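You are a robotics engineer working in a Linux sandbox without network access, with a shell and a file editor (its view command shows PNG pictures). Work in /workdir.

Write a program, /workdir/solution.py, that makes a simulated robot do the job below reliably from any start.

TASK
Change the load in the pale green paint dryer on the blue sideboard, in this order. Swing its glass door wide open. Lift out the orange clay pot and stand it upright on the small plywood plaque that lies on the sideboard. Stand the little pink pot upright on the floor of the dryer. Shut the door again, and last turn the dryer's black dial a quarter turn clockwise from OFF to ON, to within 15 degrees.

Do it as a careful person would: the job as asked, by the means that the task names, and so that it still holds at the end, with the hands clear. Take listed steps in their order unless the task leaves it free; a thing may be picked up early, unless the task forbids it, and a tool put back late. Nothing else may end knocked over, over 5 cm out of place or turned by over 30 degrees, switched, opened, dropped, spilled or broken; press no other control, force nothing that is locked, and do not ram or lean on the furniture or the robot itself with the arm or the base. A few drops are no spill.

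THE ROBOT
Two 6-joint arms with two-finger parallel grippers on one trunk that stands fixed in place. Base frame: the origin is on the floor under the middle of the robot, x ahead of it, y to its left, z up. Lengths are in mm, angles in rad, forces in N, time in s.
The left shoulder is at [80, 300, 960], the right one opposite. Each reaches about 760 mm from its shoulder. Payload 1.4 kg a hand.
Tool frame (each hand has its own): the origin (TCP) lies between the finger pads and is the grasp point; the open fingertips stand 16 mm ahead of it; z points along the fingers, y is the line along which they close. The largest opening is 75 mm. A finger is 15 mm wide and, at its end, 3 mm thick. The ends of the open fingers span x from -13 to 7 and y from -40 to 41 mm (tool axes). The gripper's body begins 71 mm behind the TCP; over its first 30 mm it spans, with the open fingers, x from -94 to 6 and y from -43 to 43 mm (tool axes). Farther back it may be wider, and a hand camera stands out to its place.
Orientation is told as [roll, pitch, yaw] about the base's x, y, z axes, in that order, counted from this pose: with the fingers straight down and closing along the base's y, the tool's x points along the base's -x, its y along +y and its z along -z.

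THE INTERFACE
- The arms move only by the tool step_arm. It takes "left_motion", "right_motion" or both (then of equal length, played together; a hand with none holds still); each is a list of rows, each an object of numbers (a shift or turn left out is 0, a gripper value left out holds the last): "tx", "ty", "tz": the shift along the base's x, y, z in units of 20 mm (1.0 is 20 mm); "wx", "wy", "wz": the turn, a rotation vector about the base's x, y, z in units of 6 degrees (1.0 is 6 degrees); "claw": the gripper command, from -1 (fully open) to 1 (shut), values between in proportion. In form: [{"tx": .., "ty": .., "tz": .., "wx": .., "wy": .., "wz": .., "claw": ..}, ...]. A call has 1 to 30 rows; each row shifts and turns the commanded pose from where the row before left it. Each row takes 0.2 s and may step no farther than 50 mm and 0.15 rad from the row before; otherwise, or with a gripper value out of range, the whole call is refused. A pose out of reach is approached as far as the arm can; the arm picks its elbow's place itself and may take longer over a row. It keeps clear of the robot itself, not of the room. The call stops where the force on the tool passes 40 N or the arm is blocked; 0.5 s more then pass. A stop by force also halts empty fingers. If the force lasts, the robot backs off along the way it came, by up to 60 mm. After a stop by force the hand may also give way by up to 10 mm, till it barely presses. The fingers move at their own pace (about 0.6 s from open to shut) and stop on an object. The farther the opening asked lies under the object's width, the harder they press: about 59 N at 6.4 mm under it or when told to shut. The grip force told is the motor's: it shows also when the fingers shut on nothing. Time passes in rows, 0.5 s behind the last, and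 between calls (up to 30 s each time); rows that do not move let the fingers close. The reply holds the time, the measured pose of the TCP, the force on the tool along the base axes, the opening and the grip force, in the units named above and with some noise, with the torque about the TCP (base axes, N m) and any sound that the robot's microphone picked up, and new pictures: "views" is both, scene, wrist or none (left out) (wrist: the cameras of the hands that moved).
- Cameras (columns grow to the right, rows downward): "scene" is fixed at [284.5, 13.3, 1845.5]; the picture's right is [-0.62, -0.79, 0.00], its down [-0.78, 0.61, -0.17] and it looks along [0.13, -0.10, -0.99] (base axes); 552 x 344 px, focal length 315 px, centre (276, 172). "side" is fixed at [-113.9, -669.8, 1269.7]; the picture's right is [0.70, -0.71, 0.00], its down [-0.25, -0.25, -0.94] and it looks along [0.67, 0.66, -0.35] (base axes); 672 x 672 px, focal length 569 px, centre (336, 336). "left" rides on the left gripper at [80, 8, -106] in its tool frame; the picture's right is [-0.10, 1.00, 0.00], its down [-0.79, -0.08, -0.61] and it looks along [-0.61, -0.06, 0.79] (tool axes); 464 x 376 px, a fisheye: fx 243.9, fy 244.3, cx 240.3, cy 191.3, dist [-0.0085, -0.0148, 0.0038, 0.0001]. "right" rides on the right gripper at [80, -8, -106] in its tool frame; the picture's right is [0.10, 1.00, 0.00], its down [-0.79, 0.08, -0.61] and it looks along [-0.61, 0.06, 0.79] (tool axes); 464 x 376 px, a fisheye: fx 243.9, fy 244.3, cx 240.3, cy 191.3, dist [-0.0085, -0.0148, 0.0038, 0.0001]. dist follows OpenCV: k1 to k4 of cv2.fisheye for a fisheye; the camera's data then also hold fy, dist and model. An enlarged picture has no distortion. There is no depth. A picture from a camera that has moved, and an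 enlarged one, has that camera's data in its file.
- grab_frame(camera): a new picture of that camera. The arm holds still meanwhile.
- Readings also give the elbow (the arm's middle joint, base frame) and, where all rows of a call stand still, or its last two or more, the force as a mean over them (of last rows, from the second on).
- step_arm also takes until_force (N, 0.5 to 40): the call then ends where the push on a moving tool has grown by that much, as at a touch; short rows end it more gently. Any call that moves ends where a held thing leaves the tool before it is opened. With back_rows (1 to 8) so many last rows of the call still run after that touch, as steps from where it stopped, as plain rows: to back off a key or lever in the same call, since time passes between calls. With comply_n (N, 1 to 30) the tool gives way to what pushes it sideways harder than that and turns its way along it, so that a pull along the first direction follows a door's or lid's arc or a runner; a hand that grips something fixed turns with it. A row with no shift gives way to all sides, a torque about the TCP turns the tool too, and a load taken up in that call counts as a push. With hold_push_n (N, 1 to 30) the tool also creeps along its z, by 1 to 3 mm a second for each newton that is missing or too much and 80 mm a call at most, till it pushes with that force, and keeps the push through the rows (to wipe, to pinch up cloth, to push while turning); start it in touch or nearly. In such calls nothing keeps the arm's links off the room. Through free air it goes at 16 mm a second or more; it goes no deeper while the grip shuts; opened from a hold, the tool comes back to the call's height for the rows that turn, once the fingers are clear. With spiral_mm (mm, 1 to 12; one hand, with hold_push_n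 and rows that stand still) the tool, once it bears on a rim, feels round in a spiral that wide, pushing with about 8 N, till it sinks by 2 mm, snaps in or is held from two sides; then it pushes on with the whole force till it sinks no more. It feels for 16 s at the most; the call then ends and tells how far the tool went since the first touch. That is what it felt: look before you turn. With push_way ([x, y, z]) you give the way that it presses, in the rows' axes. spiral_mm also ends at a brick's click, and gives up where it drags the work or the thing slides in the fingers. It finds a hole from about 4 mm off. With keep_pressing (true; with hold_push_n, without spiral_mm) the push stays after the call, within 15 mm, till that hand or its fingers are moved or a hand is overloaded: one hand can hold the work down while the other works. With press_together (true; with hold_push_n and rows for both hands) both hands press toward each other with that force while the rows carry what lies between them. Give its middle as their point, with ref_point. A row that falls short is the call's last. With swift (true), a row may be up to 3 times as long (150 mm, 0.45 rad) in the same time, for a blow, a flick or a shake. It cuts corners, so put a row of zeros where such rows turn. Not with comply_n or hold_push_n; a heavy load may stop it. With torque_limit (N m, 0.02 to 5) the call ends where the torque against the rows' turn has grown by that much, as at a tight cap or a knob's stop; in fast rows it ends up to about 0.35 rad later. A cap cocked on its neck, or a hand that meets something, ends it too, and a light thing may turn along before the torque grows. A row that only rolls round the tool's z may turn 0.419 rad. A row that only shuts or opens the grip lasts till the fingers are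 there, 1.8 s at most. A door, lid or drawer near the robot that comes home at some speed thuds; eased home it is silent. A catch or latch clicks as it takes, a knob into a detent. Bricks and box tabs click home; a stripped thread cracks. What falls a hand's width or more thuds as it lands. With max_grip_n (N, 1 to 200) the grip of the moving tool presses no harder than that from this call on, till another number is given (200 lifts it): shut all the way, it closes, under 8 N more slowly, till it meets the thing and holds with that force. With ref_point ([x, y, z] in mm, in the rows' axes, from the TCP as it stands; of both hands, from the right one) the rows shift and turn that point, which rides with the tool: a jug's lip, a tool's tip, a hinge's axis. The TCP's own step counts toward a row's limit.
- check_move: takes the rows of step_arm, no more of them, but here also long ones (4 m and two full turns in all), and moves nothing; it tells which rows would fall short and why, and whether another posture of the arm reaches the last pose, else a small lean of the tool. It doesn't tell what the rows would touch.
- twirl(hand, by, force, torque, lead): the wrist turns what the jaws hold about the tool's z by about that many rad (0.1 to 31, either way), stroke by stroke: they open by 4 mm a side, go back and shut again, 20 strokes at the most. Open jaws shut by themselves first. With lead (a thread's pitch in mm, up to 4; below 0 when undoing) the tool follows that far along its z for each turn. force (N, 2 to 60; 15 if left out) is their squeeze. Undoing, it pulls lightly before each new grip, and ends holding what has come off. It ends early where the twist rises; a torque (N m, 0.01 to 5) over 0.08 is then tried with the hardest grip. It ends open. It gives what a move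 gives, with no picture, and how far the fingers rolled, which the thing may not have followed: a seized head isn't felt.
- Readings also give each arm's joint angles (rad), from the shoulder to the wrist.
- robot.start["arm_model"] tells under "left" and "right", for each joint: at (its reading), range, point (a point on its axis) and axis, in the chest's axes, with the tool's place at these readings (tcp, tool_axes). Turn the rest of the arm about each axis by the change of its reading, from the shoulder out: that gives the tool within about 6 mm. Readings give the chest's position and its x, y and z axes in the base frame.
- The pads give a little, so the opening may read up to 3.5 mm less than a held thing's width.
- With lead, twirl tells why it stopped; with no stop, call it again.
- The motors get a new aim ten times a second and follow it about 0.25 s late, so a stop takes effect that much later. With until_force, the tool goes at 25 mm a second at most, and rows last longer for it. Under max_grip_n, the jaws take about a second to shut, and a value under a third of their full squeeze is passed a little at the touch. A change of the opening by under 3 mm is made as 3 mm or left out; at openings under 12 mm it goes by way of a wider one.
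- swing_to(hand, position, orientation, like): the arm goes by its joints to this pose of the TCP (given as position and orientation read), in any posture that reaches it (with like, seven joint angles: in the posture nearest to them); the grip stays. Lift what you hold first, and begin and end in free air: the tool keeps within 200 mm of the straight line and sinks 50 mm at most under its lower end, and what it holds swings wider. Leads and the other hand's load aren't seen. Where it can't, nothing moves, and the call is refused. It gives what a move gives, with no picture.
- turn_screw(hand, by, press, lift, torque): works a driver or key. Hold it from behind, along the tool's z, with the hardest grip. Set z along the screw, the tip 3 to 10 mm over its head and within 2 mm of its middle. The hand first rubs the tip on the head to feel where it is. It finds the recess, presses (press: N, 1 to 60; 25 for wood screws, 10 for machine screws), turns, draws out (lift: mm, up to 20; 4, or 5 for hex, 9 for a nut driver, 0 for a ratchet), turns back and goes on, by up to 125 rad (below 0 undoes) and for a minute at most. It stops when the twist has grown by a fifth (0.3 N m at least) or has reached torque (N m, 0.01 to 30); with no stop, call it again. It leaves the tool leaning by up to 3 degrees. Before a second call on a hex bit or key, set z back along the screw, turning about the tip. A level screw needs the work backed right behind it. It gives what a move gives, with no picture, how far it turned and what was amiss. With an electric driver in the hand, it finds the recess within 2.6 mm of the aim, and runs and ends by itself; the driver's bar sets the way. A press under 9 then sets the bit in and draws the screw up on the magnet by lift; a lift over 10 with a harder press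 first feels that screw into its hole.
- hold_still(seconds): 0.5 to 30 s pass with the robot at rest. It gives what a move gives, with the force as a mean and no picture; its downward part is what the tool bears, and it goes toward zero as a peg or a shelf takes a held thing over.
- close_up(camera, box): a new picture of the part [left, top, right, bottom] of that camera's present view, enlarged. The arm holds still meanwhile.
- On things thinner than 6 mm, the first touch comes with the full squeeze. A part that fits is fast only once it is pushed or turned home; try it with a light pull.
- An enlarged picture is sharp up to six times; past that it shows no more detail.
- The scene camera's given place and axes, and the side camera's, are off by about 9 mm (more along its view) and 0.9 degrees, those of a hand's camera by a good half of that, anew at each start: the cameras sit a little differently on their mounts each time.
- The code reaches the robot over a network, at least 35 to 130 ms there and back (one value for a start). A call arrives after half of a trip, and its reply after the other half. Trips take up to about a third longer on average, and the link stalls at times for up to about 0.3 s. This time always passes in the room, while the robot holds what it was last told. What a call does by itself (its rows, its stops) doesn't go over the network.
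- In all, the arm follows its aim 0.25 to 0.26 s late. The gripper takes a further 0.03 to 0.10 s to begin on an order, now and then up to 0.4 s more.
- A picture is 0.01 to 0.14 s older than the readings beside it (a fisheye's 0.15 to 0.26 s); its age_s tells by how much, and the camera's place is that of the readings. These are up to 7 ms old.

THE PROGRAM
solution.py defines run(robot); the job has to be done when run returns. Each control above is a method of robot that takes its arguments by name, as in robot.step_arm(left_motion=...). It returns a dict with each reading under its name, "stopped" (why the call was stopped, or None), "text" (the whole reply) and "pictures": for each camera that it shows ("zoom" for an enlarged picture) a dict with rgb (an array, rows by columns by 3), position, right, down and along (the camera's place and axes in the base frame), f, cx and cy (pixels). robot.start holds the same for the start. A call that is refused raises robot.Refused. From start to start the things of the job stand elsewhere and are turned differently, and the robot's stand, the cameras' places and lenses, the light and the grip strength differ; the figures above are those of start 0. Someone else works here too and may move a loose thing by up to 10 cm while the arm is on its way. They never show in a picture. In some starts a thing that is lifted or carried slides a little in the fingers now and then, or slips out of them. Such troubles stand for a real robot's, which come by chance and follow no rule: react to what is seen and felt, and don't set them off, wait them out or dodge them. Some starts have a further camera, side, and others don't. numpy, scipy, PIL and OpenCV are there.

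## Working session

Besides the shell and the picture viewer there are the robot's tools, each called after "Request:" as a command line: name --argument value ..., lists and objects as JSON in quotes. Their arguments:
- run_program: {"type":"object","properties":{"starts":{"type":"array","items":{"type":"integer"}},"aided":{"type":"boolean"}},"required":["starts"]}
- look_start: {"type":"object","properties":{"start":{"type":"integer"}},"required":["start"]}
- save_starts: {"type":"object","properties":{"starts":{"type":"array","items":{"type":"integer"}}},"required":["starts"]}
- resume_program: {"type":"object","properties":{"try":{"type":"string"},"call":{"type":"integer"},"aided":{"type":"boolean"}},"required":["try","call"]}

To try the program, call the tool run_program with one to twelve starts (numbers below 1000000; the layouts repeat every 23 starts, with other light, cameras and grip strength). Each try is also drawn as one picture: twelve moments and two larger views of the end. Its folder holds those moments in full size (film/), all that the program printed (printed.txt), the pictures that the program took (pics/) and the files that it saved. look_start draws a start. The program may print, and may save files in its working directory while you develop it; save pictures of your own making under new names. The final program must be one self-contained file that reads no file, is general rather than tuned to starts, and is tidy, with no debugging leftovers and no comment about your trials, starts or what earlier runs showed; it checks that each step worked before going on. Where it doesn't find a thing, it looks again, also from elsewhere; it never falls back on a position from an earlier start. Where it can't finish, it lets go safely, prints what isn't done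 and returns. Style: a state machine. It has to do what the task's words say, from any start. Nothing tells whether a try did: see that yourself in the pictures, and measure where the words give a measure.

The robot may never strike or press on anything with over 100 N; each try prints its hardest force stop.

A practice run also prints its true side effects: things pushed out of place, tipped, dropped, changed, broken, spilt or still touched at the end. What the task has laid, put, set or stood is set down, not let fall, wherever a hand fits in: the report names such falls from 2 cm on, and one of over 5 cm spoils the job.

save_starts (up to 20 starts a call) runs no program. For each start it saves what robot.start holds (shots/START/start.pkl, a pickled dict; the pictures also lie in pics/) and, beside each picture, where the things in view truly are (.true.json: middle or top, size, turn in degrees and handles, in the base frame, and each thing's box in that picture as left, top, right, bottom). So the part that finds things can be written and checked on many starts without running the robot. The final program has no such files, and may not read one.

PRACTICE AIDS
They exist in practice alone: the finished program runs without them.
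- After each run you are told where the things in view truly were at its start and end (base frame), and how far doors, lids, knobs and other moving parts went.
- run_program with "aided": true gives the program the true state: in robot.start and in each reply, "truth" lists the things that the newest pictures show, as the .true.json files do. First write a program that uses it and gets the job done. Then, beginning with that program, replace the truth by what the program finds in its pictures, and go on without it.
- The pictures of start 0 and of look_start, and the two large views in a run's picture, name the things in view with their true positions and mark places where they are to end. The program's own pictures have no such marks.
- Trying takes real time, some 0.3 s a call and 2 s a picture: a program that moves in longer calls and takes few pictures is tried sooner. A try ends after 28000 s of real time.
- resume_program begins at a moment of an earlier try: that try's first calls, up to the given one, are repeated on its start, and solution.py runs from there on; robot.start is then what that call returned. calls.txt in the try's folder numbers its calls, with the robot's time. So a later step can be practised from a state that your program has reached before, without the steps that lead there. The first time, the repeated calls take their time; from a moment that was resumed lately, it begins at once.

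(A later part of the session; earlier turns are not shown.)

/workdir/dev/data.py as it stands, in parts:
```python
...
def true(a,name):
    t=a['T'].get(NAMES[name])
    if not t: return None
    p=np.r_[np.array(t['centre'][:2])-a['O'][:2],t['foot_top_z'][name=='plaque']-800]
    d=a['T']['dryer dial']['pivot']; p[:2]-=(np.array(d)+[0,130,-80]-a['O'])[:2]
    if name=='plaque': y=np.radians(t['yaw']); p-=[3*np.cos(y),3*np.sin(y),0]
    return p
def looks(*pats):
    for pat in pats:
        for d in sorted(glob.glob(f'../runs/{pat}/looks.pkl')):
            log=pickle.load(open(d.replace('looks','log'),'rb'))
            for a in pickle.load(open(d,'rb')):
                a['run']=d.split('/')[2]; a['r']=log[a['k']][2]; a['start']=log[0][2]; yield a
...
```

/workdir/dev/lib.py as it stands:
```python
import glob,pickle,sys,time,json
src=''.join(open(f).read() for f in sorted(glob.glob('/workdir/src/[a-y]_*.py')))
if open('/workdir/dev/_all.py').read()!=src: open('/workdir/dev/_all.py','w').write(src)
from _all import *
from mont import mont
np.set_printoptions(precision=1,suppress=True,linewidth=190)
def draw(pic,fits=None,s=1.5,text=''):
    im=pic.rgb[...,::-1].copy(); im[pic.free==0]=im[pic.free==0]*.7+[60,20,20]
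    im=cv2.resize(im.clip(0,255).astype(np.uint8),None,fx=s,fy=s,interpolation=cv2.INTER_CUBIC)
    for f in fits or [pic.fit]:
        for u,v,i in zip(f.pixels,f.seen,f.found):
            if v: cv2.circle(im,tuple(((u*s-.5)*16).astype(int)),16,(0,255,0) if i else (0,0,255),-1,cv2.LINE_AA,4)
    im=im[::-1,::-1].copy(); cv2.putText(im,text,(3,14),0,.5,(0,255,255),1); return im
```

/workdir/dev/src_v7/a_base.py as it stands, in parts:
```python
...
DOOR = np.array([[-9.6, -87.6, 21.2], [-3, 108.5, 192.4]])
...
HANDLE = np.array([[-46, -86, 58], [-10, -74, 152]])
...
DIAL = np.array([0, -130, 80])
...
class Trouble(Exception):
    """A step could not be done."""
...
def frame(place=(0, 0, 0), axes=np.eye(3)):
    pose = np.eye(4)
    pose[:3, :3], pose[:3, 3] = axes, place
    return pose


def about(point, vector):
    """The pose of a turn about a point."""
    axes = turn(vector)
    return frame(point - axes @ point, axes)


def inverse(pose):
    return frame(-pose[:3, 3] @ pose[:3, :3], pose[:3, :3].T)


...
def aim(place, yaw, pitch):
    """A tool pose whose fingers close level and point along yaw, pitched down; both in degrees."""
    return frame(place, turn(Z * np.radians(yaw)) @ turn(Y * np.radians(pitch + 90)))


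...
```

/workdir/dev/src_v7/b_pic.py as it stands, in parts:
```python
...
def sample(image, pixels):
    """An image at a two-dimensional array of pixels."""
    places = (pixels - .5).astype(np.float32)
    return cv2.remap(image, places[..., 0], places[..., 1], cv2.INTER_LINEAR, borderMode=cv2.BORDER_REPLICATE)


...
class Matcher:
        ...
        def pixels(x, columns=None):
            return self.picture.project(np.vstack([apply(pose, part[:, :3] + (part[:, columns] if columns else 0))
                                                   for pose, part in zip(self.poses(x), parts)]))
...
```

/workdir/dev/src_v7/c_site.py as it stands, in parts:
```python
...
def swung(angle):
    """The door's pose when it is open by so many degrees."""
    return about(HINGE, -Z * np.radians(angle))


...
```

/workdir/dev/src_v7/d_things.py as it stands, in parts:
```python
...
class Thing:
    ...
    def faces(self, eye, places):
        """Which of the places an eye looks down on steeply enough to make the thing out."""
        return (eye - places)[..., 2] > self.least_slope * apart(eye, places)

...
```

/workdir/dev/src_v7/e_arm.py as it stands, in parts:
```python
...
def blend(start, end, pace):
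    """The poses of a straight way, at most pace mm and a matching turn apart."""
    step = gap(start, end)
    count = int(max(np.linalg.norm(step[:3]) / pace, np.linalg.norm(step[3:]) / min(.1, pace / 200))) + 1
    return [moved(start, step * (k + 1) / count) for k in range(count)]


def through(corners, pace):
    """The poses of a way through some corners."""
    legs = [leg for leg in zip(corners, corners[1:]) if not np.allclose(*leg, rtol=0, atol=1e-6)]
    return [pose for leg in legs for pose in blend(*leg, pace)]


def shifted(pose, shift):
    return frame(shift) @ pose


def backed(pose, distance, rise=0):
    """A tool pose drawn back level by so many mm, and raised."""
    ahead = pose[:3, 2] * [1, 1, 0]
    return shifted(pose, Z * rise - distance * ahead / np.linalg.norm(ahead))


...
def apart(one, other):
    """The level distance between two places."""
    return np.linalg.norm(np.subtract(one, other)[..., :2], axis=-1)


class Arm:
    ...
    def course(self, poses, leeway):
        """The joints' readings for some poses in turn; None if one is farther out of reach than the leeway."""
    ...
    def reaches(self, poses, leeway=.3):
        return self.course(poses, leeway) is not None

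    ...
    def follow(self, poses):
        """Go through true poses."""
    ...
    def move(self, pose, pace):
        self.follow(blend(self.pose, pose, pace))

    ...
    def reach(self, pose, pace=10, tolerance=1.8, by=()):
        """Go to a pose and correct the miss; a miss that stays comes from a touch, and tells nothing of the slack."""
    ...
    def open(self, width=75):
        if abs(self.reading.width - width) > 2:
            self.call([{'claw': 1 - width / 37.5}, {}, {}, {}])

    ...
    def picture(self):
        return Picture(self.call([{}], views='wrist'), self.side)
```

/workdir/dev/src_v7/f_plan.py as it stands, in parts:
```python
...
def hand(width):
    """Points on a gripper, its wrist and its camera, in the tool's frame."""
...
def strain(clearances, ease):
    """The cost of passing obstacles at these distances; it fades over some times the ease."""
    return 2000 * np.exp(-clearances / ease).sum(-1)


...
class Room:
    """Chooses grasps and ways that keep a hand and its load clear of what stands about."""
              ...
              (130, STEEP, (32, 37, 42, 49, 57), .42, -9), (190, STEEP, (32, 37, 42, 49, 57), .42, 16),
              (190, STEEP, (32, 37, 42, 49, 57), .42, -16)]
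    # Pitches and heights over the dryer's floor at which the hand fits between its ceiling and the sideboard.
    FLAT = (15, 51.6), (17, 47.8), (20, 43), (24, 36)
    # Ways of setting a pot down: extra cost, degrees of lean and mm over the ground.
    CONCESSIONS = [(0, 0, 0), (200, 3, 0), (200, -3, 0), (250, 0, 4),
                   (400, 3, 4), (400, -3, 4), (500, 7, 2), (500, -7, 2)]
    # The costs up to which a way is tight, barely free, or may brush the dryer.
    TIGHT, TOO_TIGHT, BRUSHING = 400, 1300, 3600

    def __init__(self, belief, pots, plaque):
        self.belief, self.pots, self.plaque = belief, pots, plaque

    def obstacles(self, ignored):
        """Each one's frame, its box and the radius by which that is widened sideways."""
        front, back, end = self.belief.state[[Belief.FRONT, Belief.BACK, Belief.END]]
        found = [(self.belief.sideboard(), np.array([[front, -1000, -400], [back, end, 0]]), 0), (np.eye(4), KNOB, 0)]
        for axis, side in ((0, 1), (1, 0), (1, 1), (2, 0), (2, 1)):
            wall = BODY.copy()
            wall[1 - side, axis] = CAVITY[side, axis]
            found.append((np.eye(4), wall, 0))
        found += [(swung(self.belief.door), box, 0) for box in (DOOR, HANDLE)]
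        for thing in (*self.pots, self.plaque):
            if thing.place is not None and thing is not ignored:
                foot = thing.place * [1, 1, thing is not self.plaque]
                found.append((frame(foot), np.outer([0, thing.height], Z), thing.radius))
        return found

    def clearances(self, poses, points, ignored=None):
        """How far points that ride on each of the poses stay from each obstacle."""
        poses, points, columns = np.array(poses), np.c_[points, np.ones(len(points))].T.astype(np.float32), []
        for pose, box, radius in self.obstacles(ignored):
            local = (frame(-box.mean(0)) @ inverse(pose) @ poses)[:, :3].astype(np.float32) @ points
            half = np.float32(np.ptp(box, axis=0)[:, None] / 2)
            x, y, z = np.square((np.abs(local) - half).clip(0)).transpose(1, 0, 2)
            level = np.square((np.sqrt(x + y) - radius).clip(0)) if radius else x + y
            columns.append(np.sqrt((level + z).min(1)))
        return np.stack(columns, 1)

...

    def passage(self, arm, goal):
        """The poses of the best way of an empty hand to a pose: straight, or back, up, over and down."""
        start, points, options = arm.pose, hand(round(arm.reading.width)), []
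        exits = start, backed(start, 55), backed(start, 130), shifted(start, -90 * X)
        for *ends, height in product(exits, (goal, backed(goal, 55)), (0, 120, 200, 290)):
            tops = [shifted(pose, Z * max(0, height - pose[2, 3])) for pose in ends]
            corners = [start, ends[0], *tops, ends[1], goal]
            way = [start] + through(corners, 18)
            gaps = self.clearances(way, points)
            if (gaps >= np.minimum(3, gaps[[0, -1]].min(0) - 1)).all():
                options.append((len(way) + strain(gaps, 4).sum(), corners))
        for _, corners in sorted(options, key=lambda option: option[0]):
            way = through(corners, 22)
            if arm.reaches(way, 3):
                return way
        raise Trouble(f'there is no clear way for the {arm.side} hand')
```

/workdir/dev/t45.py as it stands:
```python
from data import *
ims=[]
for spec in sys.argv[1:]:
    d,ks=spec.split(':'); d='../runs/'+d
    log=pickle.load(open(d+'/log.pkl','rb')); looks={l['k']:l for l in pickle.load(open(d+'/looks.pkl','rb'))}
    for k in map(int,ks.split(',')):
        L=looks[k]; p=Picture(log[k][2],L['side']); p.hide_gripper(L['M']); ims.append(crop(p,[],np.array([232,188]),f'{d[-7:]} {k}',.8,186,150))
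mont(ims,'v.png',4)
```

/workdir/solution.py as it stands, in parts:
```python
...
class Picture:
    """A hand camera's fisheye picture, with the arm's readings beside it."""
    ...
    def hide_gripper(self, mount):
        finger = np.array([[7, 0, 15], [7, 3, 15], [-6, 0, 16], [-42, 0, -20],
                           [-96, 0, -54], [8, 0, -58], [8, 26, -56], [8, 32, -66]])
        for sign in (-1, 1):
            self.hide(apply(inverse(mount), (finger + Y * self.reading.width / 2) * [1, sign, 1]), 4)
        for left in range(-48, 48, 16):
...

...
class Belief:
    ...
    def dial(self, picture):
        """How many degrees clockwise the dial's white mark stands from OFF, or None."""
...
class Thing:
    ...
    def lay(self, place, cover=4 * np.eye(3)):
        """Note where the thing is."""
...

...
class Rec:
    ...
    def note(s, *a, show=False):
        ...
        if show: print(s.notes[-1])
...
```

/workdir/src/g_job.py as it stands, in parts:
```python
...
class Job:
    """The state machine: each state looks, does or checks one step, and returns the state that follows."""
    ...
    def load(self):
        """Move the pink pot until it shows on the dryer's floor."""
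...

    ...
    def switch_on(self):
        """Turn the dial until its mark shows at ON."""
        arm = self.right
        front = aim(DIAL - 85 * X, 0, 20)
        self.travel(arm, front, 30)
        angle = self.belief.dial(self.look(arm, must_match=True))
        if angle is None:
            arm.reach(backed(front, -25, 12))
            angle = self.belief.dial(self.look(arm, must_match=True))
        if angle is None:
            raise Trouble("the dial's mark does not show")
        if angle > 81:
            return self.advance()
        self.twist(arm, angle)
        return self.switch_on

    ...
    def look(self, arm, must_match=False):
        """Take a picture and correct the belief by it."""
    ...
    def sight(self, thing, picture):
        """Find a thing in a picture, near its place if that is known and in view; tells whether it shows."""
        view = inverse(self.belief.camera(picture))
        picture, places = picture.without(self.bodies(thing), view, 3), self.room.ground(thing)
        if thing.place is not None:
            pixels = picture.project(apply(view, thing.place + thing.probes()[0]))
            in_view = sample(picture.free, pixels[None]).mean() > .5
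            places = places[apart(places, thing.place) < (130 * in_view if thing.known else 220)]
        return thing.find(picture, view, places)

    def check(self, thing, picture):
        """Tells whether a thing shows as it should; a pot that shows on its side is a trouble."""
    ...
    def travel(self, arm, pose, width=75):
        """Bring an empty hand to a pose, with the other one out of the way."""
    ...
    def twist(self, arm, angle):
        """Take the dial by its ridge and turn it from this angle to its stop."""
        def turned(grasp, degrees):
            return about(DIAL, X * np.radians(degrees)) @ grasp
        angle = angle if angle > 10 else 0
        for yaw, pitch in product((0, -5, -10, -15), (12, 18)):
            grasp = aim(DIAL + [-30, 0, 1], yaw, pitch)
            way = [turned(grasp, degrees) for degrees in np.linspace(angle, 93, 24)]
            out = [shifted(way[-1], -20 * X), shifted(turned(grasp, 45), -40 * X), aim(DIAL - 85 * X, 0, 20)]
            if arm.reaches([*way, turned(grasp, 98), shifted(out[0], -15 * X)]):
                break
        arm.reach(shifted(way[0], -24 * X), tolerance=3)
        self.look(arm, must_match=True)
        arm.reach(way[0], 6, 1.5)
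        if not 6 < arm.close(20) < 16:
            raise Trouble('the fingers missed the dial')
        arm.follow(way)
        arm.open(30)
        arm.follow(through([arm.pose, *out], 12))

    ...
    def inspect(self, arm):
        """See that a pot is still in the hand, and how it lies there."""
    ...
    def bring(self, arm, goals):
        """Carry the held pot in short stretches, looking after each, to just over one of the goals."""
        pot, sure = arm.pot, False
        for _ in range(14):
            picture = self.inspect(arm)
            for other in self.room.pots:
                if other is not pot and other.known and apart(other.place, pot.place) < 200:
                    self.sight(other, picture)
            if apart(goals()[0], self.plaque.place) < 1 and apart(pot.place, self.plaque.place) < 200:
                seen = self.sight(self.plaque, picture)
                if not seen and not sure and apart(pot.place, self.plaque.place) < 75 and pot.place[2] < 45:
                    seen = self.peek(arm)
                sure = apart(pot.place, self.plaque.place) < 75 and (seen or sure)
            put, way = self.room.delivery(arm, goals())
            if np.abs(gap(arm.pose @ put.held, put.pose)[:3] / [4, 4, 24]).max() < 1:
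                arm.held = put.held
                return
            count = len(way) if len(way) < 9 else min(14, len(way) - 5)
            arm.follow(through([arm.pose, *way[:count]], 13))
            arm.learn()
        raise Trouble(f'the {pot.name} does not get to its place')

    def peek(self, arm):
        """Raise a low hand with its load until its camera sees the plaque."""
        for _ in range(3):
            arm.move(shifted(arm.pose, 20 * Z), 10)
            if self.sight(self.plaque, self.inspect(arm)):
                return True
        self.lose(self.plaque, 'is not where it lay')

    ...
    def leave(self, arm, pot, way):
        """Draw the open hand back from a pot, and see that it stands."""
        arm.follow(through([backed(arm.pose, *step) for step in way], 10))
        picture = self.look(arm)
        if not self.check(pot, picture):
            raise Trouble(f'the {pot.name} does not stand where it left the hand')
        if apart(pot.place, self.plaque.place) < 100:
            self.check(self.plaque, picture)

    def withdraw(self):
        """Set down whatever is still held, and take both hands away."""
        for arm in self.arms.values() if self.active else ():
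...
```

```bash
cd /workdir/dev; awk -F'[][ ]' '$2>=54 && $2<=78 || $2>=104 && $2<=116 || $2>=136' ../runs/031_start112/notes.txt | grep -v "miss " | cut -c1-150; python t45.py 031_start112:59,61,63,65,67,71,74,75
```

```text
[55 112s] close 64.3
[57 114s] look left 99 130 [38.8  4.2 57.6] w 64.3 F [ 1.6 -0.3 -4.6] door 104.5 104.6
[57 114s]    held [33.8 -0.3 14.6] at [36.5  3.9 20.8] lean [-0.6 -0.3] true [35.  4. 21.] 0
[57 114s]    sight pink pot  None true [ -72. -130.    0.] err None
[59 119s] look left 129 156 [-76.3 -31.4  53.4] w 64.3 F [-3.2  2.8  0.9] door 104.5 104.6
[59 119s]    held [34.4 -0.7 14.3] at [-78.  -32.1  16.1] lean [-1.2  0. ] true [-79. -32.  15.] 2
[59 119s]    sight pink pot  [ -71.7 -130.3    0.1] true [ -72. -130.    0.] err [ 0.3 -0.3  0.1]
[61 124s] look left 154 179 [ -75.7 -171.1   89.9] w 64.3 F [-4.9  4.  -0.5] door 104.4 104.6
[61 124s]    held [35.5 -0.2 13.6] at [ -79.  -169.7   52. ] lean [ 2.1 -1.3] true [ -79. -170.   52.] 0
[61 124s]    sight pink pot  [ -71.4 -129.9    0. ] true [ -72. -130.    0.] err [0.6 0.1 0. ]
[61 124s]    sight plaque  [ -55.4 -296.3    7.7] true [ -53.4 -296.9    6. ] err [-2.   0.6  1.7]
[63 128s] look left 107 121 [ -62.8 -238.6   55.5] w 64.3 F [-5.3  4.9  0.3] door 104.4 104.6
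[63 128s]    held [34.4  0.2 14.8] at [ -63.2 -238.3   18. ] lean [-1.7  1.4] true [ -66. -238.   16.] 3
[63 128s]    sight pink pot  [ -71.3 -129.7    0.2] true [ -72. -130.    0.] err [0.7 0.3 0.2]
[63 128s]    sight plaque  [ -63.6 -192.3    4.8] true [ -53.4 -296.9    6. ] err [-10.1 104.7  -1.2]
[65 132s] look left 118 128 [ -69.4 -193.6   57.5] w 64.3 F [ 5.2 -3.6 -3. ] door 104.4 104.6
[65 132s]    held [34.5  0.1 14.6] at [ -70.4 -192.9   20. ] lean [-0.4  1.5] true [ -71. -192.   18.] 2
[65 132s]    sight pink pot  [ -71.  -130.     0.2] true [ -72. -130.    0.] err [1.  0.  0.2]
[65 132s]    sight plaque  None true [ -53.4 -296.9    6. ] err None
[67 134s] look left 117 123 [ -62.2 -193.5   68.9] w 64.3 F [-3.7  1.5  0.8] door 104.4 104.6
[67 134s]    held [34.5  0.1 14.6] at [ -62.1 -193.5   31.4] lean [-2.1  2.5] true [ -64. -192.   29.] 4
[67 134s]    sight pink pot  [ -71.3 -130.3   -0.1] true [ -72. -130.    0.] err [ 0.7 -0.3 -0.1]
[67 134s]    sight plaque  None true [ -53.4 -296.9    6. ] err None
[67 134s] let_go [ -61.9 -193.7   27.4] [-3.7  1.5  0.8]
[71 143s] look left 170 183 [-106.  -131.1  109.1] w 75.0 F [ 3.9 -2.7 -0.4] door 104.4 104.6
[71 143s]    sight orange pot  None true [ -65. -190.    0.] err None
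[71 143s]    sight orange pot FALLEN 45 [ -42.3 -244.3    1.7] true [ -65. -190.    0.] err [ 37.  -40.2   0. ]
[71 143s] TROUBLE the orange pot has tipped over
[71 143s] == recover
[71 143s] == stand_up
[74 152s] look right 255 304 [-159.7 -222.2  127.7] w 75.0 F [-3.8 -1.9 -0.7] door 104.3 104.6
[74 152s]    sight orange pot FALLEN 70 [ -80.5 -192.2    5.9] true [ -65. -190.    0.] err [-8.7 16.6  0. ]
[75 154s] look right 256 302 [-159.6 -222.   127.6] w 75.0 F [-4.  -1.5 -0.9] door 104.2 104.6
[75 154s]    sight orange pot  [ -72.7 -191.1    5.6] true [ -65. -190.    0.] err [-7.7 -1.1  5.6]
[75 154s] == unload
[75 154s] == load
[75 154s] take left pink pot [ -71.3 -130.3   -0.1] 340/y-69/p37/h32/r7/a16/s-0
[104 217s] look left 160 207 [-52.2 -15.1  24.9] w 45.4 F [ 2.4 -0.7 -2.9] door 104.1 104.6
[104 217s]    held [16.8 -0.8 13.5] at [-49.5 -17.    3.6] lean [ 0.8 -0.4] true [-52. -16.   2.] 0
[104 217s]    sight orange pot  [ -65.1 -190.9    2.7] true [ -65. -190.    0.] err [-0.1 -0.9  2.7]
[106 220s] look left 150 182 [-20.1  -8.8  56.7] w 45.4 F [-4.1  1.9  0.9] door 104.1 104.6
[106 220s]    held [18.1 -0.6 11.9] at [-18.8  -9.7  35. ] lean [ 1.7 -0.3] true [-20. -10.  35.] 1
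[106 220s]    sight orange pot  None true [ -65. -190.    0.] err None
[108 224s] look left 128 155 [35.   0.8 51.3] w 45.4 F [-6.4  1.3  0.5] door 104.1 104.6
[108 224s]    held [15.8 -0.8 13.5] at [38.4 -0.1 30.8] lean [ 7.  -0.7] true [35.  0. 30.] 1
[110 227s] look left 128 155 [33.2  6.6 48.5] w 45.4 F [ 2.8 -2.  -0.9] door 104.1 104.6
[110 227s]    held [16.6 -0.8 13.6] at [36.2  5.8 27.2] lean [ 7.8 -0.6] true [34.  6. 27.] 1
[110 227s] let_go [35.9  5.8 25.2] [ 2.8 -2.  -0.9]
[114 236s] look left 178 213 [-41.5  15.5  98.2] w 61.4 F [ 4.3 -1.3 -0.5] door 103.9 104.6
[114 236s]    sight pink pot  [34.7  6.8 19.8] true [34.  7. 20.] err [ 0.7 -0.2 -0.2]
[114 236s] == load
[114 236s] == review
[137 292s] look right 143 158 [ -55.5 -129.3   81. ] w 30.2 F [-3.6 -2.4  2.5] door -0.1 0.0
[140 298s] close 8.7
[141 304s] # ['heard: click']
[144 313s] == switch_on
[145 314s] MOVED orange pot [ -65. -190.    0.] [ -92. -201.  -22.] hand [ -81.6 -136.4   79.2]
[145 314s] MOVED pink pot [33.  7. 20.] [22.  6. 20.] hand [ -81.6 -136.4   79.2]
[145 314s] look right 115 194 [ -81.6 -136.4   79.2] w 30.0 F [-3.9 -3.4  1.6] door -0.1 0.0
[145 314s] dial None 89.8
[148 317s] REDISCOVERED [621.3 118.1 799.1   0.  -95.8 361.3 204.2   0.   -0.2]
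[148 317s] look right 143 162 [ -45.4 -125.4   91.7] w 30.0 F [ 3.2  1.7 -0.5] door -0.2 0.0
[148 317s] dial 90 89.8
[148 317s] == withdraw
```

View /workdir/dev/v.png

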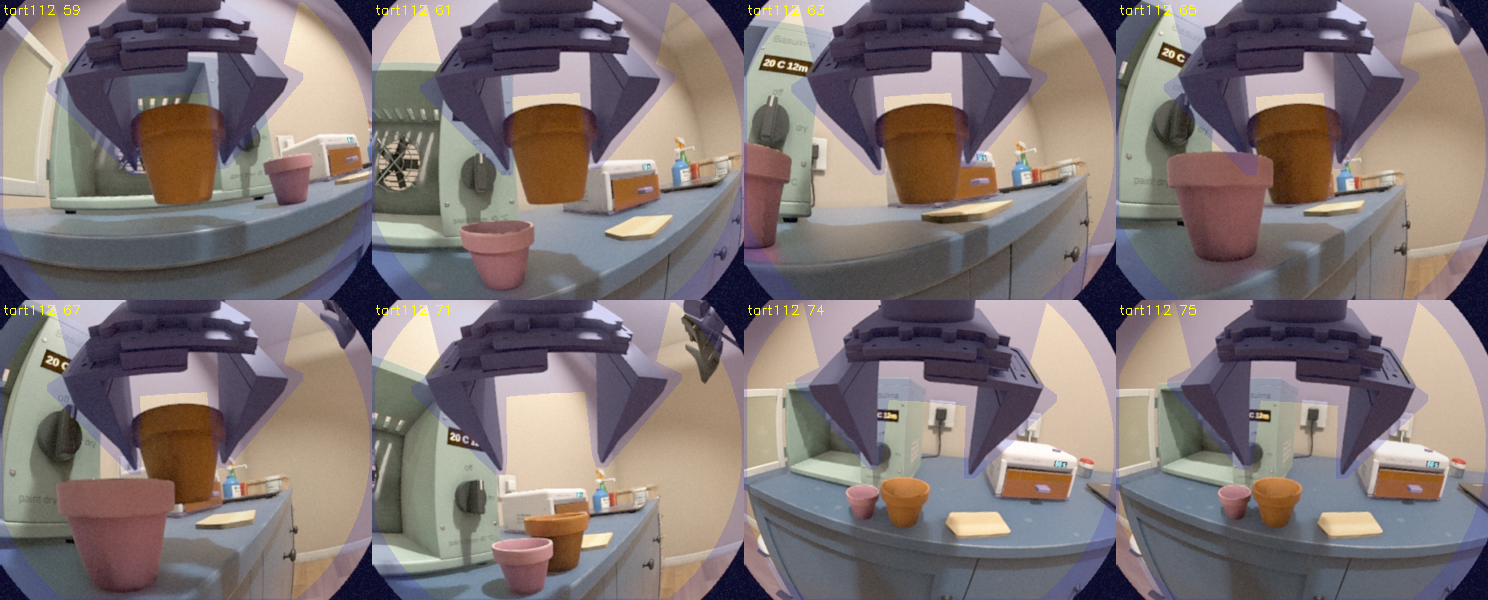

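```bash
cd /workdir/dev; awk -F'[][ ]' '$2>=114 && $2<=118' ../runs/031_start112/notes.txt | grep -v "miss " | cut -c1-150
```

```text
[114 236s] look left 178 213 [-41.5  15.5  98.2] w 61.4 F [ 4.3 -1.3 -0.5] door 103.9 104.6
[114 236s]    sight pink pot  [34.7  6.8 19.8] true [34.  7. 20.] err [ 0.7 -0.2 -0.2]
[114 236s] == load
[114 236s] == review
[117 241s] look left 198 233 [-140.  -129.5  123.6] w 75.0 F [-3.9  3.5 -0.6] door 103.9 104.6
[117 241s]    sight orange pot  [ -68.  -187.4    2.5] true [ -65. -190.    0.] err [-3.   2.6  2.5]
[117 241s] == shut_door
```

```bash
cd /workdir/dev; cat > t50.py <<'EOF'
from data import *
seen=set(); P=set()
for d in sorted(glob.glob('../runs/02[0-9]_*/looks.pkl'))+sorted(glob.glob('../runs/03*/looks.pkl')):
    L=pickle.load(open(d,'rb')); a=L[0]; t=true(a,'plaque'); q=true(a,'pink pot')
    if t is not None and q is not None: P.add((int(round(t[1],-1)),int(round(t[0],-1)),int(round(q[1],-1))))
    key=tuple(np.round(a['O'][:2],-1))
    if key in seen or L[-1]['state'][8]>3: continue
    seen.add(key); log=pickle.load(open(d.replace('looks','log'),'rb')); a=L[-1]
    class R: start=log[0][2]; Refused=KeyError
    j=Job(R); j.belief.state=a['state'].copy(); print(key)
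    def turned(grasp, degrees): return about(DIAL, X * np.radians(degrees)) @ grasp
    for arm in (j.right,j.left):
        J=arm.course(blend(arm.pose,aim(DIAL-85*X,0,20),30),99)[-1]; arm.reading.joints=J
        row=[]
        for yaw in (0,-10,-15,-20,-25):
            ok=[]
            for pitch in (0,6,12,18):
                g=aim(DIAL+[-30,0,1],yaw,pitch); way=[turned(g,x) for x in np.linspace(0,93,12)]
                ok.append(str(pitch) if arm.reaches([shifted(way[0],-24*X),*way,turned(g,98),shifted(way[-1],-35*X)]) else '-')
            row.append(f"{yaw}:{'/'.join(ok)}")
        print('  ',arm.side,*row)
print(sorted(P))
j.belief.state[8]=0
for yaw,pitch in ((0,12),(0,0),(-10,6),(-15,0),(-15,12),(-20,0),(-20,12),(-25,0),(-25,12)):
    g=aim(DIAL+[-30,0,1],yaw,pitch); way=[turned(g,x) for x in np.linspace(0,93,12)]
    j.clay.place=np.array([500,500,0.]); base=np.minimum(j.room.clearances(way,hand(10)).min(0),j.room.clearances([way[0],way[-1]],hand(24)).min(0))
    out=[]
    for y in (-190,-210,-230,-250,-270,-290):
        c=[]
        for x in (-70,-50,-25):
            j.clay.place=np.array([x,y,6.]); c.append(min(j.room.clearances(way,hand(10))[:,9].min(),j.room.clearances([way[0],way[-1],shifted(way[-1],-20*X)],hand(24))[:,9].min()))
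        out.append('%d:%s'%(y,'/'.join('%d'%v for v in c)))
    print(yaw,pitch,'board %.0f wall %.0f handle %.0f'%(base[0],base[2:7].min(),base[8]),*out)
EOF
python t50.py
```

```text
(np.float64(640.0), np.float64(100.0))
   right 0:0/6/12/18 -10:0/6/12/18 -15:0/6/12/18 -20:0/6/12/18 -25:0/6/12/18
   left 0:0/6/12/18 -10:0/6/12/18 -15:0/6/12/18 -20:0/6/12/18 -25:0/6/12/-
(np.float64(640.0), np.float64(0.0))
   right 0:-/-/-/- -10:0/6/12/18 -15:0/6/12/18 -20:0/6/12/18 -25:0/6/12/18
   left 0:-/-/-/- -10:-/-/-/- -15:-/-/-/- -20:-/-/-/- -25:-/-/-/-
(np.float64(640.0), np.float64(50.0))
   right 0:-/-/-/- -10:0/6/12/18 -15:0/6/12/18 -20:0/6/12/18 -25:0/6/12/18
   left 0:0/6/-/- -10:0/6/-/- -15:0/6/-/- -20:0/-/-/- -25:-/-/-/-
(np.float64(590.0), np.float64(100.0))
   right 0:-/-/-/- -10:0/6/12/18 -15:0/6/12/18 -20:0/6/12/18 -25:0/6/12/18
   left 0:0/6/12/18 -10:0/6/12/18 -15:0/6/12/18 -20:0/6/12/18 -25:0/6/12/-
(np.float64(590.0), np.float64(50.0))
   right 0:-/-/-/- -10:0/6/12/18 -15:0/6/12/18 -20:0/6/12/18 -25:0/6/12/18
   left 0:0/6/12/- -10:0/6/12/- -15:0/6/12/- -20:0/6/12/- -25:0/6/-/-
[(-520, -50, -240), (-500, -50, -240), (-500, -40, -170), (-490, -80, -280), (-490, -70, -240), (-490, -60, -280), (-470, -40, -280), (-460, -60, -260), (-460, -40, -170), (-450, -60, -340), (-440, -40, -270), (-440, -20, -230), (-430, -60, -270), (-430, -30, -250), (-420, -30, -200), (-410, -60, -240), (-390, -70, -280), (-380, -40, -280), (-380, -30, -230), (-350, -40, -210), (-330, -60, -220), (-300, -50, -130)]
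0 12 board 30 wall 13 handle 15 -190:0/0/0 -210:0/0/0 -230:0/0/0 -250:0/0/9 -270:0/6/20 -290:14/22/35
0 0 board 21 wall 14 handle 18 -190:0/0/0 -210:0/0/6 -230:0/0/18 -250:0/9/29 -270:14/23/41 -290:33/40/55
-10 6 board 26 wall 11 handle 11 -190:0/0/0 -210:0/0/3 -230:0/0/13 -250:0/3/23 -270:10/18/34 -290:29/35/48
-15 0 board 13 wall 11 handle 10 -190:0/0/0 -210:0/0/11 -230:0/3/23 -250:1/15/34 -270:19/29/46 -290:38/45/59
-15 12 board 33 wall 10 handle 6 -190:0/0/0 -210:0/0/0 -230:0/0/6 -250:0/0/14 -270:4/10/25 -290:22/29/39
-20 0 board 9 wall 10 handle 7 -190:0/0/0 -210:0/0/12 -230:0/5/24 -250:3/17/35 -270:20/30/47 -290:38/46/60
-20 12 board 29 wall 9 handle 3 -190:0/0/0 -210:0/0/0 -230:0/0/7 -250:0/0/15 -270:5/11/26 -290:24/29/40
-25 0 board 4 wall 9 handle 4 -190:0/0/1 -210:1/1/14 -230:2/7/25 -250:5/19/37 -270:21/31/48 -290:39/47/61
-25 12 board 24 wall 8 handle 1 -190:0/0/0 -210:0/0/1 -230:0/0/9 -250:0/0/17 -270:6/12/27 -290:25/30/41
```

```bash
cd /workdir; python - <<'EOF'
def sub(path, old, new):
    s=open(path).read(); assert s.count(old)==1,(path,old,s.count(old)); open(path,'w').write(s.replace(old,new))
G='src/g_job.py'; F='src/f_plan.py'; C='src/c_site.py'
sub(G,'''            in_view = sample(picture.free, pixels[None]).mean() > .5
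''','''            in_view = sample(picture.free, pixels[None]).mean() > .5 and thing.faces(inverse(view)[:3, 3], thing.place)
''')
sub(G,'''                seen = self.sight(self.plaque, picture)
                if not seen and not sure and apart(pot.place, self.plaque.place) < 75 and pot.place[2] < 45:
                    seen = self.peek(arm)
                sure = apart(pot.place, self.plaque.place) < 75 and (seen or sure)
''','''                before, seen = self.plaque.place, self.sight(self.plaque, picture)
                near = apart(pot.place, self.plaque.place) < 75
                sure = near and (seen or sure) and apart(before, self.plaque.place) < 12
                if near and not sure and pot.place[2] < 45:
                    sure = self.peek(arm)
''')
sub(G,'''        """Raise a low hand with its load until its camera sees the plaque."""
        for _ in range(3):
            arm.move(shifted(arm.pose, 20 * Z), 10)
            if self.sight(self.plaque, self.inspect(arm)):
                return True
''','''        """Raise a low hand with its load until its camera sees the plaque; tells whether that lies as last seen."""
        before = self.plaque.place
        for _ in range(3):
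            arm.move(shifted(arm.pose, 20 * Z), 10)
            if self.sight(self.plaque, self.inspect(arm)):
                return apart(before, self.plaque.place) < 12
''')
sub(G,'''        if not self.check(pot, picture):
            raise Trouble(f'the {pot.name} does not stand where it left the hand')
        if apart(pot.place, self.plaque.place) < 100:
            self.check(self.plaque, picture)
''','''        if apart(pot.place, self.plaque.place) < 100:
            self.check(self.plaque, picture)
        if not self.check(pot, picture):
            raise Trouble(f'the {pot.name} does not stand where it left the hand')
''')
s=open(G).read(); a=s.index('        def turned(grasp, degrees):'); b=s.index('        self.look(arm, must_match=True)\n        arm.reach(way[0], 6, 1.5)')
s=s[:a]+'''        start, way, out = self.room.twisting(arm, angle if angle > 10 else 0)
        arm.reach(start, tolerance=3)
'''+s[b:]; open(G,'w').write(s)
sub(G,'''        arm.open(30)
        arm.follow(through([arm.pose, *out], 12))''','''        arm.open(Room.OFF_RIDGE)
        arm.follow(through([arm.pose, *out], 12))''')
sub(G,'''        front = aim(DIAL - 85 * X, 0, 20)
        self.travel(arm, front, 30)
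''','''        self.travel(arm, Room.FACING_DIAL, Room.OFF_RIDGE)
''')
sub(G,'''backed(front, -25, 12)''','''backed(Room.FACING_DIAL, -25, 12)''')
sub(F,'''    def obstacles(self, ignored):
        """Each one's frame, its box and the radius by which that is widened sideways."""
''','''    def fixtures(self):
        """The obstacles that stay in place: each one's frame, its box and the radius that widens it sideways."""
''')
sub(F,'''        found += [(swung(self.belief.door), box, 0) for box in (DOOR, HANDLE)]
        for thing in (*self.pots, self.plaque):
            if thing.place is not None and thing is not ignored:
                foot = thing.place * [1, 1, thing is not self.plaque]
                found.append((frame(foot), np.outer([0, thing.height], Z), thing.radius))
        return found

    def clearances(self, poses, points, ignored=None):
''','''        return found + [(swung(self.belief.door), box, 0) for box in (DOOR, HANDLE)]

    def loose(self, ignored):
        """The pots and the plaque as obstacles."""
        return [(frame(thing.place * [1, 1, thing is not self.plaque]), np.outer([0, thing.height], Z), thing.radius)
                for thing in (*self.pots, self.plaque) if thing.place is not None and thing is not ignored]

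    def clearances(self, poses, points, ignored=None, fixtures=True):
''')
sub(F,'''in self.obstacles(ignored):''','''in (self.fixtures() if fixtures else []) + self.loose(ignored):''')
sub(F,'''    TIGHT, TOO_TIGHT, BRUSHING = 400, 1300, 3600
''','''    TIGHT, TOO_TIGHT, BRUSHING = 400, 1300, 3600
    # The pose from which the dial is read, and the fingers' opening round its ridge.
    FACING_DIAL, OFF_RIDGE = aim(DIAL - 85 * X, 0, 20), 30
''')
sub(F,'''    def passage(self, arm, goal):''','''    def twisting(self, arm, angle):
        """Where to look from, how to turn the dial from an angle to its stop, and the way out, clear of the pots."""
        options = []
        for yaw, pitch in product((0, -5, -10, -15, -20), (12, 6, 0)):
            grasp = aim(DIAL + [-30, 0, 1], yaw, pitch)
            *way, midway, beyond = (about(DIAL, X * np.radians(a)) @ grasp for a in [*np.linspace(angle, 93, 24), 45, 98])
            out = [shifted(way[-1], -20 * X), shifted(midway, -40 * X), self.FACING_DIAL]
            gaps = np.vstack([self.clearances(poses, hand(width), fixtures=False)
                              for poses, width in ((way, 10), (through([way[-1], *out], 12), self.OFF_RIDGE))]).min(0)
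            if gaps.min() > 0 and arm.reaches([*way, beyond, shifted(out[0], -15 * X)]):
                options.append((strain(gaps, 2.5) - yaw - pitch, backed(way[0], 24, 12 - pitch), way, out))
        if not options:
            raise Trouble('there is no room for the hand to turn the dial')
        return min(options, key=lambda option: option[0])[1:]

    def passage(self, arm, goal):''')
EOF
awk 'length>120{print FILENAME": "FNR}' src/[a-y]_*.py; grep -n "def twist" -A14 src/g_job.py;  grep -n "def switch_on" -A16 src/g_job.py
```

```text
src/f_plan.py: 203
284:    def twist(self, arm, angle):
285-        """Take the dial by its ridge and turn it from this angle to its stop."""
286-        start, way, out = self.room.twisting(arm, angle if angle > 10 else 0)
287-        arm.reach(start, tolerance=3)
288-        self.look(arm, must_match=True)
289-        arm.reach(way[0], 6, 1.5)
290-        if not 6 < arm.close(20) < 16:
291-            raise Trouble('the fingers missed the dial')
292-        arm.follow(way)
293-        arm.open(Room.OFF_RIDGE)
294-        arm.follow(through([arm.pose, *out], 12))
295-
296-    def shift(self, pot, goals):
297-        """Carry a pot to one of the goals, or else bring it to where a better grasp can be taken."""
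298-        plan = self.choose(pot, goals, Room.TIGHT)
121:    def switch_on(self):
122-        """Turn the dial until its mark shows at ON."""
123-        arm = self.right
124-        self.travel(arm, Room.FACING_DIAL, Room.OFF_RIDGE)
125-        angle = self.belief.dial(self.look(arm, must_match=True))
126-        if angle is None:
127-            arm.reach(backed(Room.FACING_DIAL, -25, 12))
128-            angle = self.belief.dial(self.look(arm, must_match=True))
129-        if angle is None:
130-            raise Trouble("the dial's mark does not show")
131-        if angle > 81:
132-            return self.advance()
133-        self.twist(arm, angle)
134-        return self.switch_on
135-
136-    def stand_up(self):
137-        """Take a pot that has tipped over by its band, and set it on its foot where the arm has room to turn it."""
```

```bash
cd /workdir; python - <<'EOF'
def sub(path, old, new):
    s=open(path).read(); assert s.count(old)==1,(path,old,s.count(old)); open(path,'w').write(s.replace(old,new))
F='src/f_plan.py'
sub(F,'''        options = []
        for yaw, pitch in product((0, -5, -10, -15, -20), (12, 6, 0)):''','''        options, angles = [], np.radians([*np.linspace(angle, 93, 24), 45, 98])
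        for yaw, pitch in product((0, -5, -10, -15, -20), (12, 6, 0)):''')
sub(F,'''(about(DIAL, X * np.radians(a)) @ grasp for a in [*np.linspace(angle, 93, 24), 45, 98])''','''(about(DIAL, X * turned) @ grasp for turned in angles)''')
sub(F,'''- yaw - pitch, backed''','''- yaw - 3 * pitch, backed''')
EOF
cat > dev/near.py <<'EOF'

def harness(j, rec):
    """Development only: pretend that the plaque lies close to the dial."""
    rng = np.random.default_rng(int(abs(rec.start['left_position'][0] * 1000 + rec.start['right_position'][1] * 77 + rec.start['left_contact_force'][0] * 1234)))
    spot = np.array([rng.uniform(-66, -48), rng.uniform(-256, -238), 0]); real = j.sight; plan = j.room.twisting
    def sight(thing, picture):
        if thing is j.plaque: thing.lay(spot); return True
        return real(thing, picture)
    def twisting(arm, angle):
        r = plan(arm, angle); z = r[1][0][:3, 2]
        rec.note('TWIST', j.clay.place, 'yaw', np.degrees(np.arctan2(z[1], z[0])), 'pitch', -np.degrees(np.arcsin(z[2])), 'gap', j.room.clearances(r[1], hand(10), fixtures=False).min(), show=True)
        return r
    j.sight, j.room.twisting = sight, twisting
EOF
awk 'length>120{print FILENAME": "FNR}' src/[a-y]_*.py; dev/mk.sh; cat dev/near.py >> solution.py; python -c "import solution"
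cd dev; cat > t51.py <<'EOF'
from data import *
# replay the false sighting of the plaque
d='../runs/031_start112'; log=pickle.load(open(d+'/log.pkl','rb')); L={l['k']:l for l in pickle.load(open(d+'/looks.pkl','rb'))}
class R: start=log[0][2]; Refused=KeyError
j=Job(R); j.plaque.lay(np.array([-55.4,-296.3,7.7])); j.plaque.yaw=101
for k in (61,63,65,67,71,74):
    a=L[k]; j.belief.state=a['state']; p=Picture(log[k][2],a['side']); p.hide_gripper(a['M']); j.bodies=lambda ignored=None: a['bodies']
    print(k,j.sight(j.plaque,p),j.plaque.place,round(j.plaque.share,2))
EOF
python t51.py
```

```text
61 True [ -55.7 -295.9    7.8] 1.0
63 False [ -55.7 -295.9    7.8] 1.0
65 False [ -55.7 -295.9    7.8] 1.0
67 False [ -55.7 -295.9    7.8] 1.0
71 True [ -55.6 -295.9    7.8] 0.55
74 True [ -55.7 -296.1    7.8] 1.0
```

Request:
run_program --starts '[2,5,8]' --aided true

```text
start 2: the program ran to its end; ended at 275 s after 115 calls; force stops 0; side effects: none; picture: runs/032_start2/film.png
truly, at the start (base frame, mm): dryer door middle [632.0, 104.0, 906.0], turned to 0.0 degrees (shut 0.0, open 110.0); spare clay pot middle [690.0, 100.0, 848.0], turned 90.0 degrees; spare plaque middle [592.0, -402.0, 803.0], turned 117.0 degrees; painted mini pot middle [715.0, -142.0, 820.0], turned -127.0 degrees; paint dryer top [710.0, 105.0, 820.0], turned 90.0 degrees; dryer dial middle [631.0, -30.0, 880.0], turned to 0.0 degrees (shut 0.0, open 90.0); lamp tray middle [727.0, -330.0, 821.0], slid to 0.0 (shut 0.0, open 115.0); lamp start key middle [730.0, -380.0, 902.0], slid to -0.0 (shut 0.0, open 3.0); UV resin lamp middle [760.0, -330.0, 850.0], turned -90.0 degrees; kitchen scale tare button middle [584.0, -675.0, 819.0], slid to -0.0 (shut 0.0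, open 2.0); top sideboard drawer middle [698.0, -450.0, 628.0], slid to 0.0 (shut 0.0, open 348.0); kitchen scale middle [670.0, -620.0, 809.0], turned -90.0 degrees
truly, at the end (base frame, mm): dryer door middle [632.0, 104.0, 906.0], turned to 0.0 degrees (shut 0.0, open 110.0); spare clay pot middle [590.0, -141.0, 828.0], turned 47.0 degrees; spare plaque middle [592.0, -402.0, 803.0], turned 117.0 degrees; painted mini pot middle [680.0, 106.0, 840.0], turned -105.0 degrees; paint dryer top [710.0, 105.0, 820.0], turned 90.0 degrees; dryer dial middle [631.0, -30.0, 880.0], turned to 90.0 degrees (shut 0.0, open 90.0)
truly, parts that move: dryer door turns from 0 (shut) to 110 (open) degrees: 0 at the start, 0 to 104.7 on the way, 0 at the end; dryer dial turns from 0 (shut) to 90 (open) degrees: 0 at the start, 0 to 90 on the way, 90 at the end; lamp tray slides from 0 (shut) to 115 (open) mm: 0 at the start, 0 to 0 on the way, 0 at the end; lamp start key slides from 0 (shut) to 3 (open) mm: -0 at the start, -0 to -0 on the way, -0 at the end; kitchen scale tare button slides from 0 (shut) to 2 (open) mm: -0 at the start, -0 to -0 on the way, -0 at the end; top sideboard drawer slides from 0 (shut) to 348 (open) mm: 0 at the start, 0 to 0 on the way, 0 at the end; dryer fan turns from 0 (shut) to 360 (open) degrees: 0 at the start, 0 to 35446.9 on the way, 35446.9 at the end; left sideboard door turns from 0 (shut) to 108 (open) degrees: 0 at the start, 0 to 0 on the way, 0 at the end
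[24 57s] take left orange pot [52.3 -0.4 19.5] 358/y2/p24/h35/r0/a4/s-0
[44 94s] take right pink pot [  74.7 -243.6    0.4] 196/y34/p37/h25/r0/a16/s0
[64 144s] take left pink pot [-55.5 -20.6  -0.2] 168/y-24/p30/h24/r0/a4/s0
[104 245s] TWIST [ -53.2 -238.7    2.8] yaw -20.0 pitch -3.508354649267438e-15 gap 11.003028
The job is done.
calls 116 time 274.7

start 5: the program ran to its end; ended at 284 s after 118 calls; force stops 0; side effects: none; picture: runs/032_start5/film.png
truly, at the start (base frame, mm): dryer door middle [632.0, 54.0, 906.0], turned to 0.0 degrees (shut 0.0, open 110.0); spare clay pot middle [690.0, 50.0, 848.0], turned 90.0 degrees; spare plaque middle [608.0, -329.0, 803.0], turned 101.0 degrees; painted mini pot middle [731.0, -181.0, 820.0], turned -154.0 degrees; paint dryer top [710.0, 55.0, 820.0], turned 90.0 degrees; dryer dial middle [631.0, -80.0, 880.0], turned to 0.0 degrees (shut 0.0, open 90.0)
truly, at the end (base frame, mm): dryer door middle [632.0, 54.0, 906.0], turned to 0.0 degrees (shut 0.0, open 110.0); spare clay pot middle [584.0, -191.0, 828.0], turned 49.0 degrees; spare plaque middle [608.0, -329.0, 803.0], turned 101.0 degrees; painted mini pot middle [678.0, 54.0, 840.0], turned -129.0 degrees; paint dryer top [710.0, 55.0, 820.0], turned 90.0 degrees; dryer dial middle [631.0, -80.0, 880.0], turned to 90.0 degrees (shut 0.0, open 90.0)
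truly, parts that move: dryer door turns from 0 (shut) to 110 (open) degrees: 0 at the start, 0 to 105.9 on the way, 0 at the end; dryer dial turns from 0 (shut) to 90 (open) degrees: 0 at the start, 0 to 90 on the way, 90 at the end; lamp start key slides from 0 (shut) to 3 (open) mm: -0 at the start, -0 to -0 on the way, -0 at the end; lamp tray slides from 0 (shut) to 115 (open) mm: 0 at the start, 0 to 0 on the way, 0 at the end; dryer fan turns from 0 (shut) to 360 (open) degrees: 0 at the start, 0 to 37096.4 on the way, 37096.4 at the end; left sideboard door turns from 0 (shut) to 108 (open) degrees: 0 at the start, 0 to 0 on the way, 0 at the end; top sideboard drawer slides from 0 (shut) to 348 (open) mm: 0 at the start, 0 to 0 on the way, 0 at the end
[24 59s] take left orange pot [54.  -0.3 18.7] 443/y-2/p24/h35/r0/a4/s-0
[45 99s] take right pink pot [  90.4 -232.3   -0. ] 233/y30/p37/h31/r0/a4/s0
[65 150s] take left pink pot [-53.1 -19.2  -0.1] 168/y-27/p30/h24/r0/a4/s0
[105 252s] TWIST [ -58.8 -238.9    3.4] yaw -20.0 pitch -3.508354649267438e-15 gap 7.4070625
The job is done.
calls 119 time 283.6

start 8: the program ran to its end; ended at 120 s after 47 calls; force stops 0; side effects: none; picture: runs/032_start8/film.png
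truly, at the start (base frame, mm): dryer door middle [632.0, 54.0, 906.0], turned to 0.0 degrees (shut 0.0, open 110.0); spare clay pot middle [690.0, 50.0, 848.0], turned 90.0 degrees; spare plaque middle [573.0, -440.0, 803.0], turned 9.0 degrees; painted mini pot middle [677.0, -195.0, 820.0], turned 173.0 degrees; dryer dial middle [631.0, -80.0, 880.0], turned to 0.0 degrees (shut 0.0, open 90.0)
truly, at the end (base frame, mm): dryer door middle [536.0, 192.0, 906.0], turned to 104.0 degrees (shut 0.0, open 110.0); spare clay pot middle [768.0, 117.0, 848.0], turned 96.0 degrees; spare plaque middle [573.0, -440.0, 803.0], turned 9.0 degrees; painted mini pot middle [677.0, -195.0, 820.0], turned 173.0 degrees; paint dryer top [715.0, 56.0, 820.0], turned 89.0 degrees; dryer dial middle [634.0, -78.0, 880.0], turned to 0.0 degrees (shut 0.0, open 90.0)
truly, parts that move: dryer door turns from 0 (shut) to 110 (open) degrees: 0 at the start, 0 to 105.1 on the way, 104 at the end; dryer dial turns from 0 (shut) to 90 (open) degrees: 0 at the start, 0 to 0 on the way, 0 at the end; lamp start key slides from 0 (shut) to 3 (open) mm: -0 at the start, -0 to -0 on the way, -0 at the end; lamp tray slides from 0 (shut) to 115 (open) mm: 0 at the start, 0 to 0 on the way, 0 at the end; dryer fan turns from 0 (shut) to 360 (open) degrees: 0 at the start, -0.3 to 0 on the way, -0.3 at the end
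[24 60s] take left orange pot [48.9 -0.1 20.3] 283/y-3/p24/h35/r0/a4/s-0
[26 65s] MOVED orange pot [50.  0. 20.] [118.  64.  20.] hand [-28.9  -0.2 115. ]
[26 65s] take left orange pot [117.7  63.9  20.1] 4441/y24/p15/h52/r0/a0/s27
Trouble: the orange pot was missed by the fingers
[43 100s] MOVED orange pot [118.  64.  20.] [128.  67.  20.] hand [-212.4   27.7  267.5]
Trouble: the orange pot cannot be reached
Trouble: the orange pot cannot be reached
Trouble: the orange pot cannot be reached
Trouble: the orange pot cannot be reached
Not done: stand the orange pot on the plaque, stand the pink pot in the dryer, shut the door, turn the dial
calls 48 time 120.1
```

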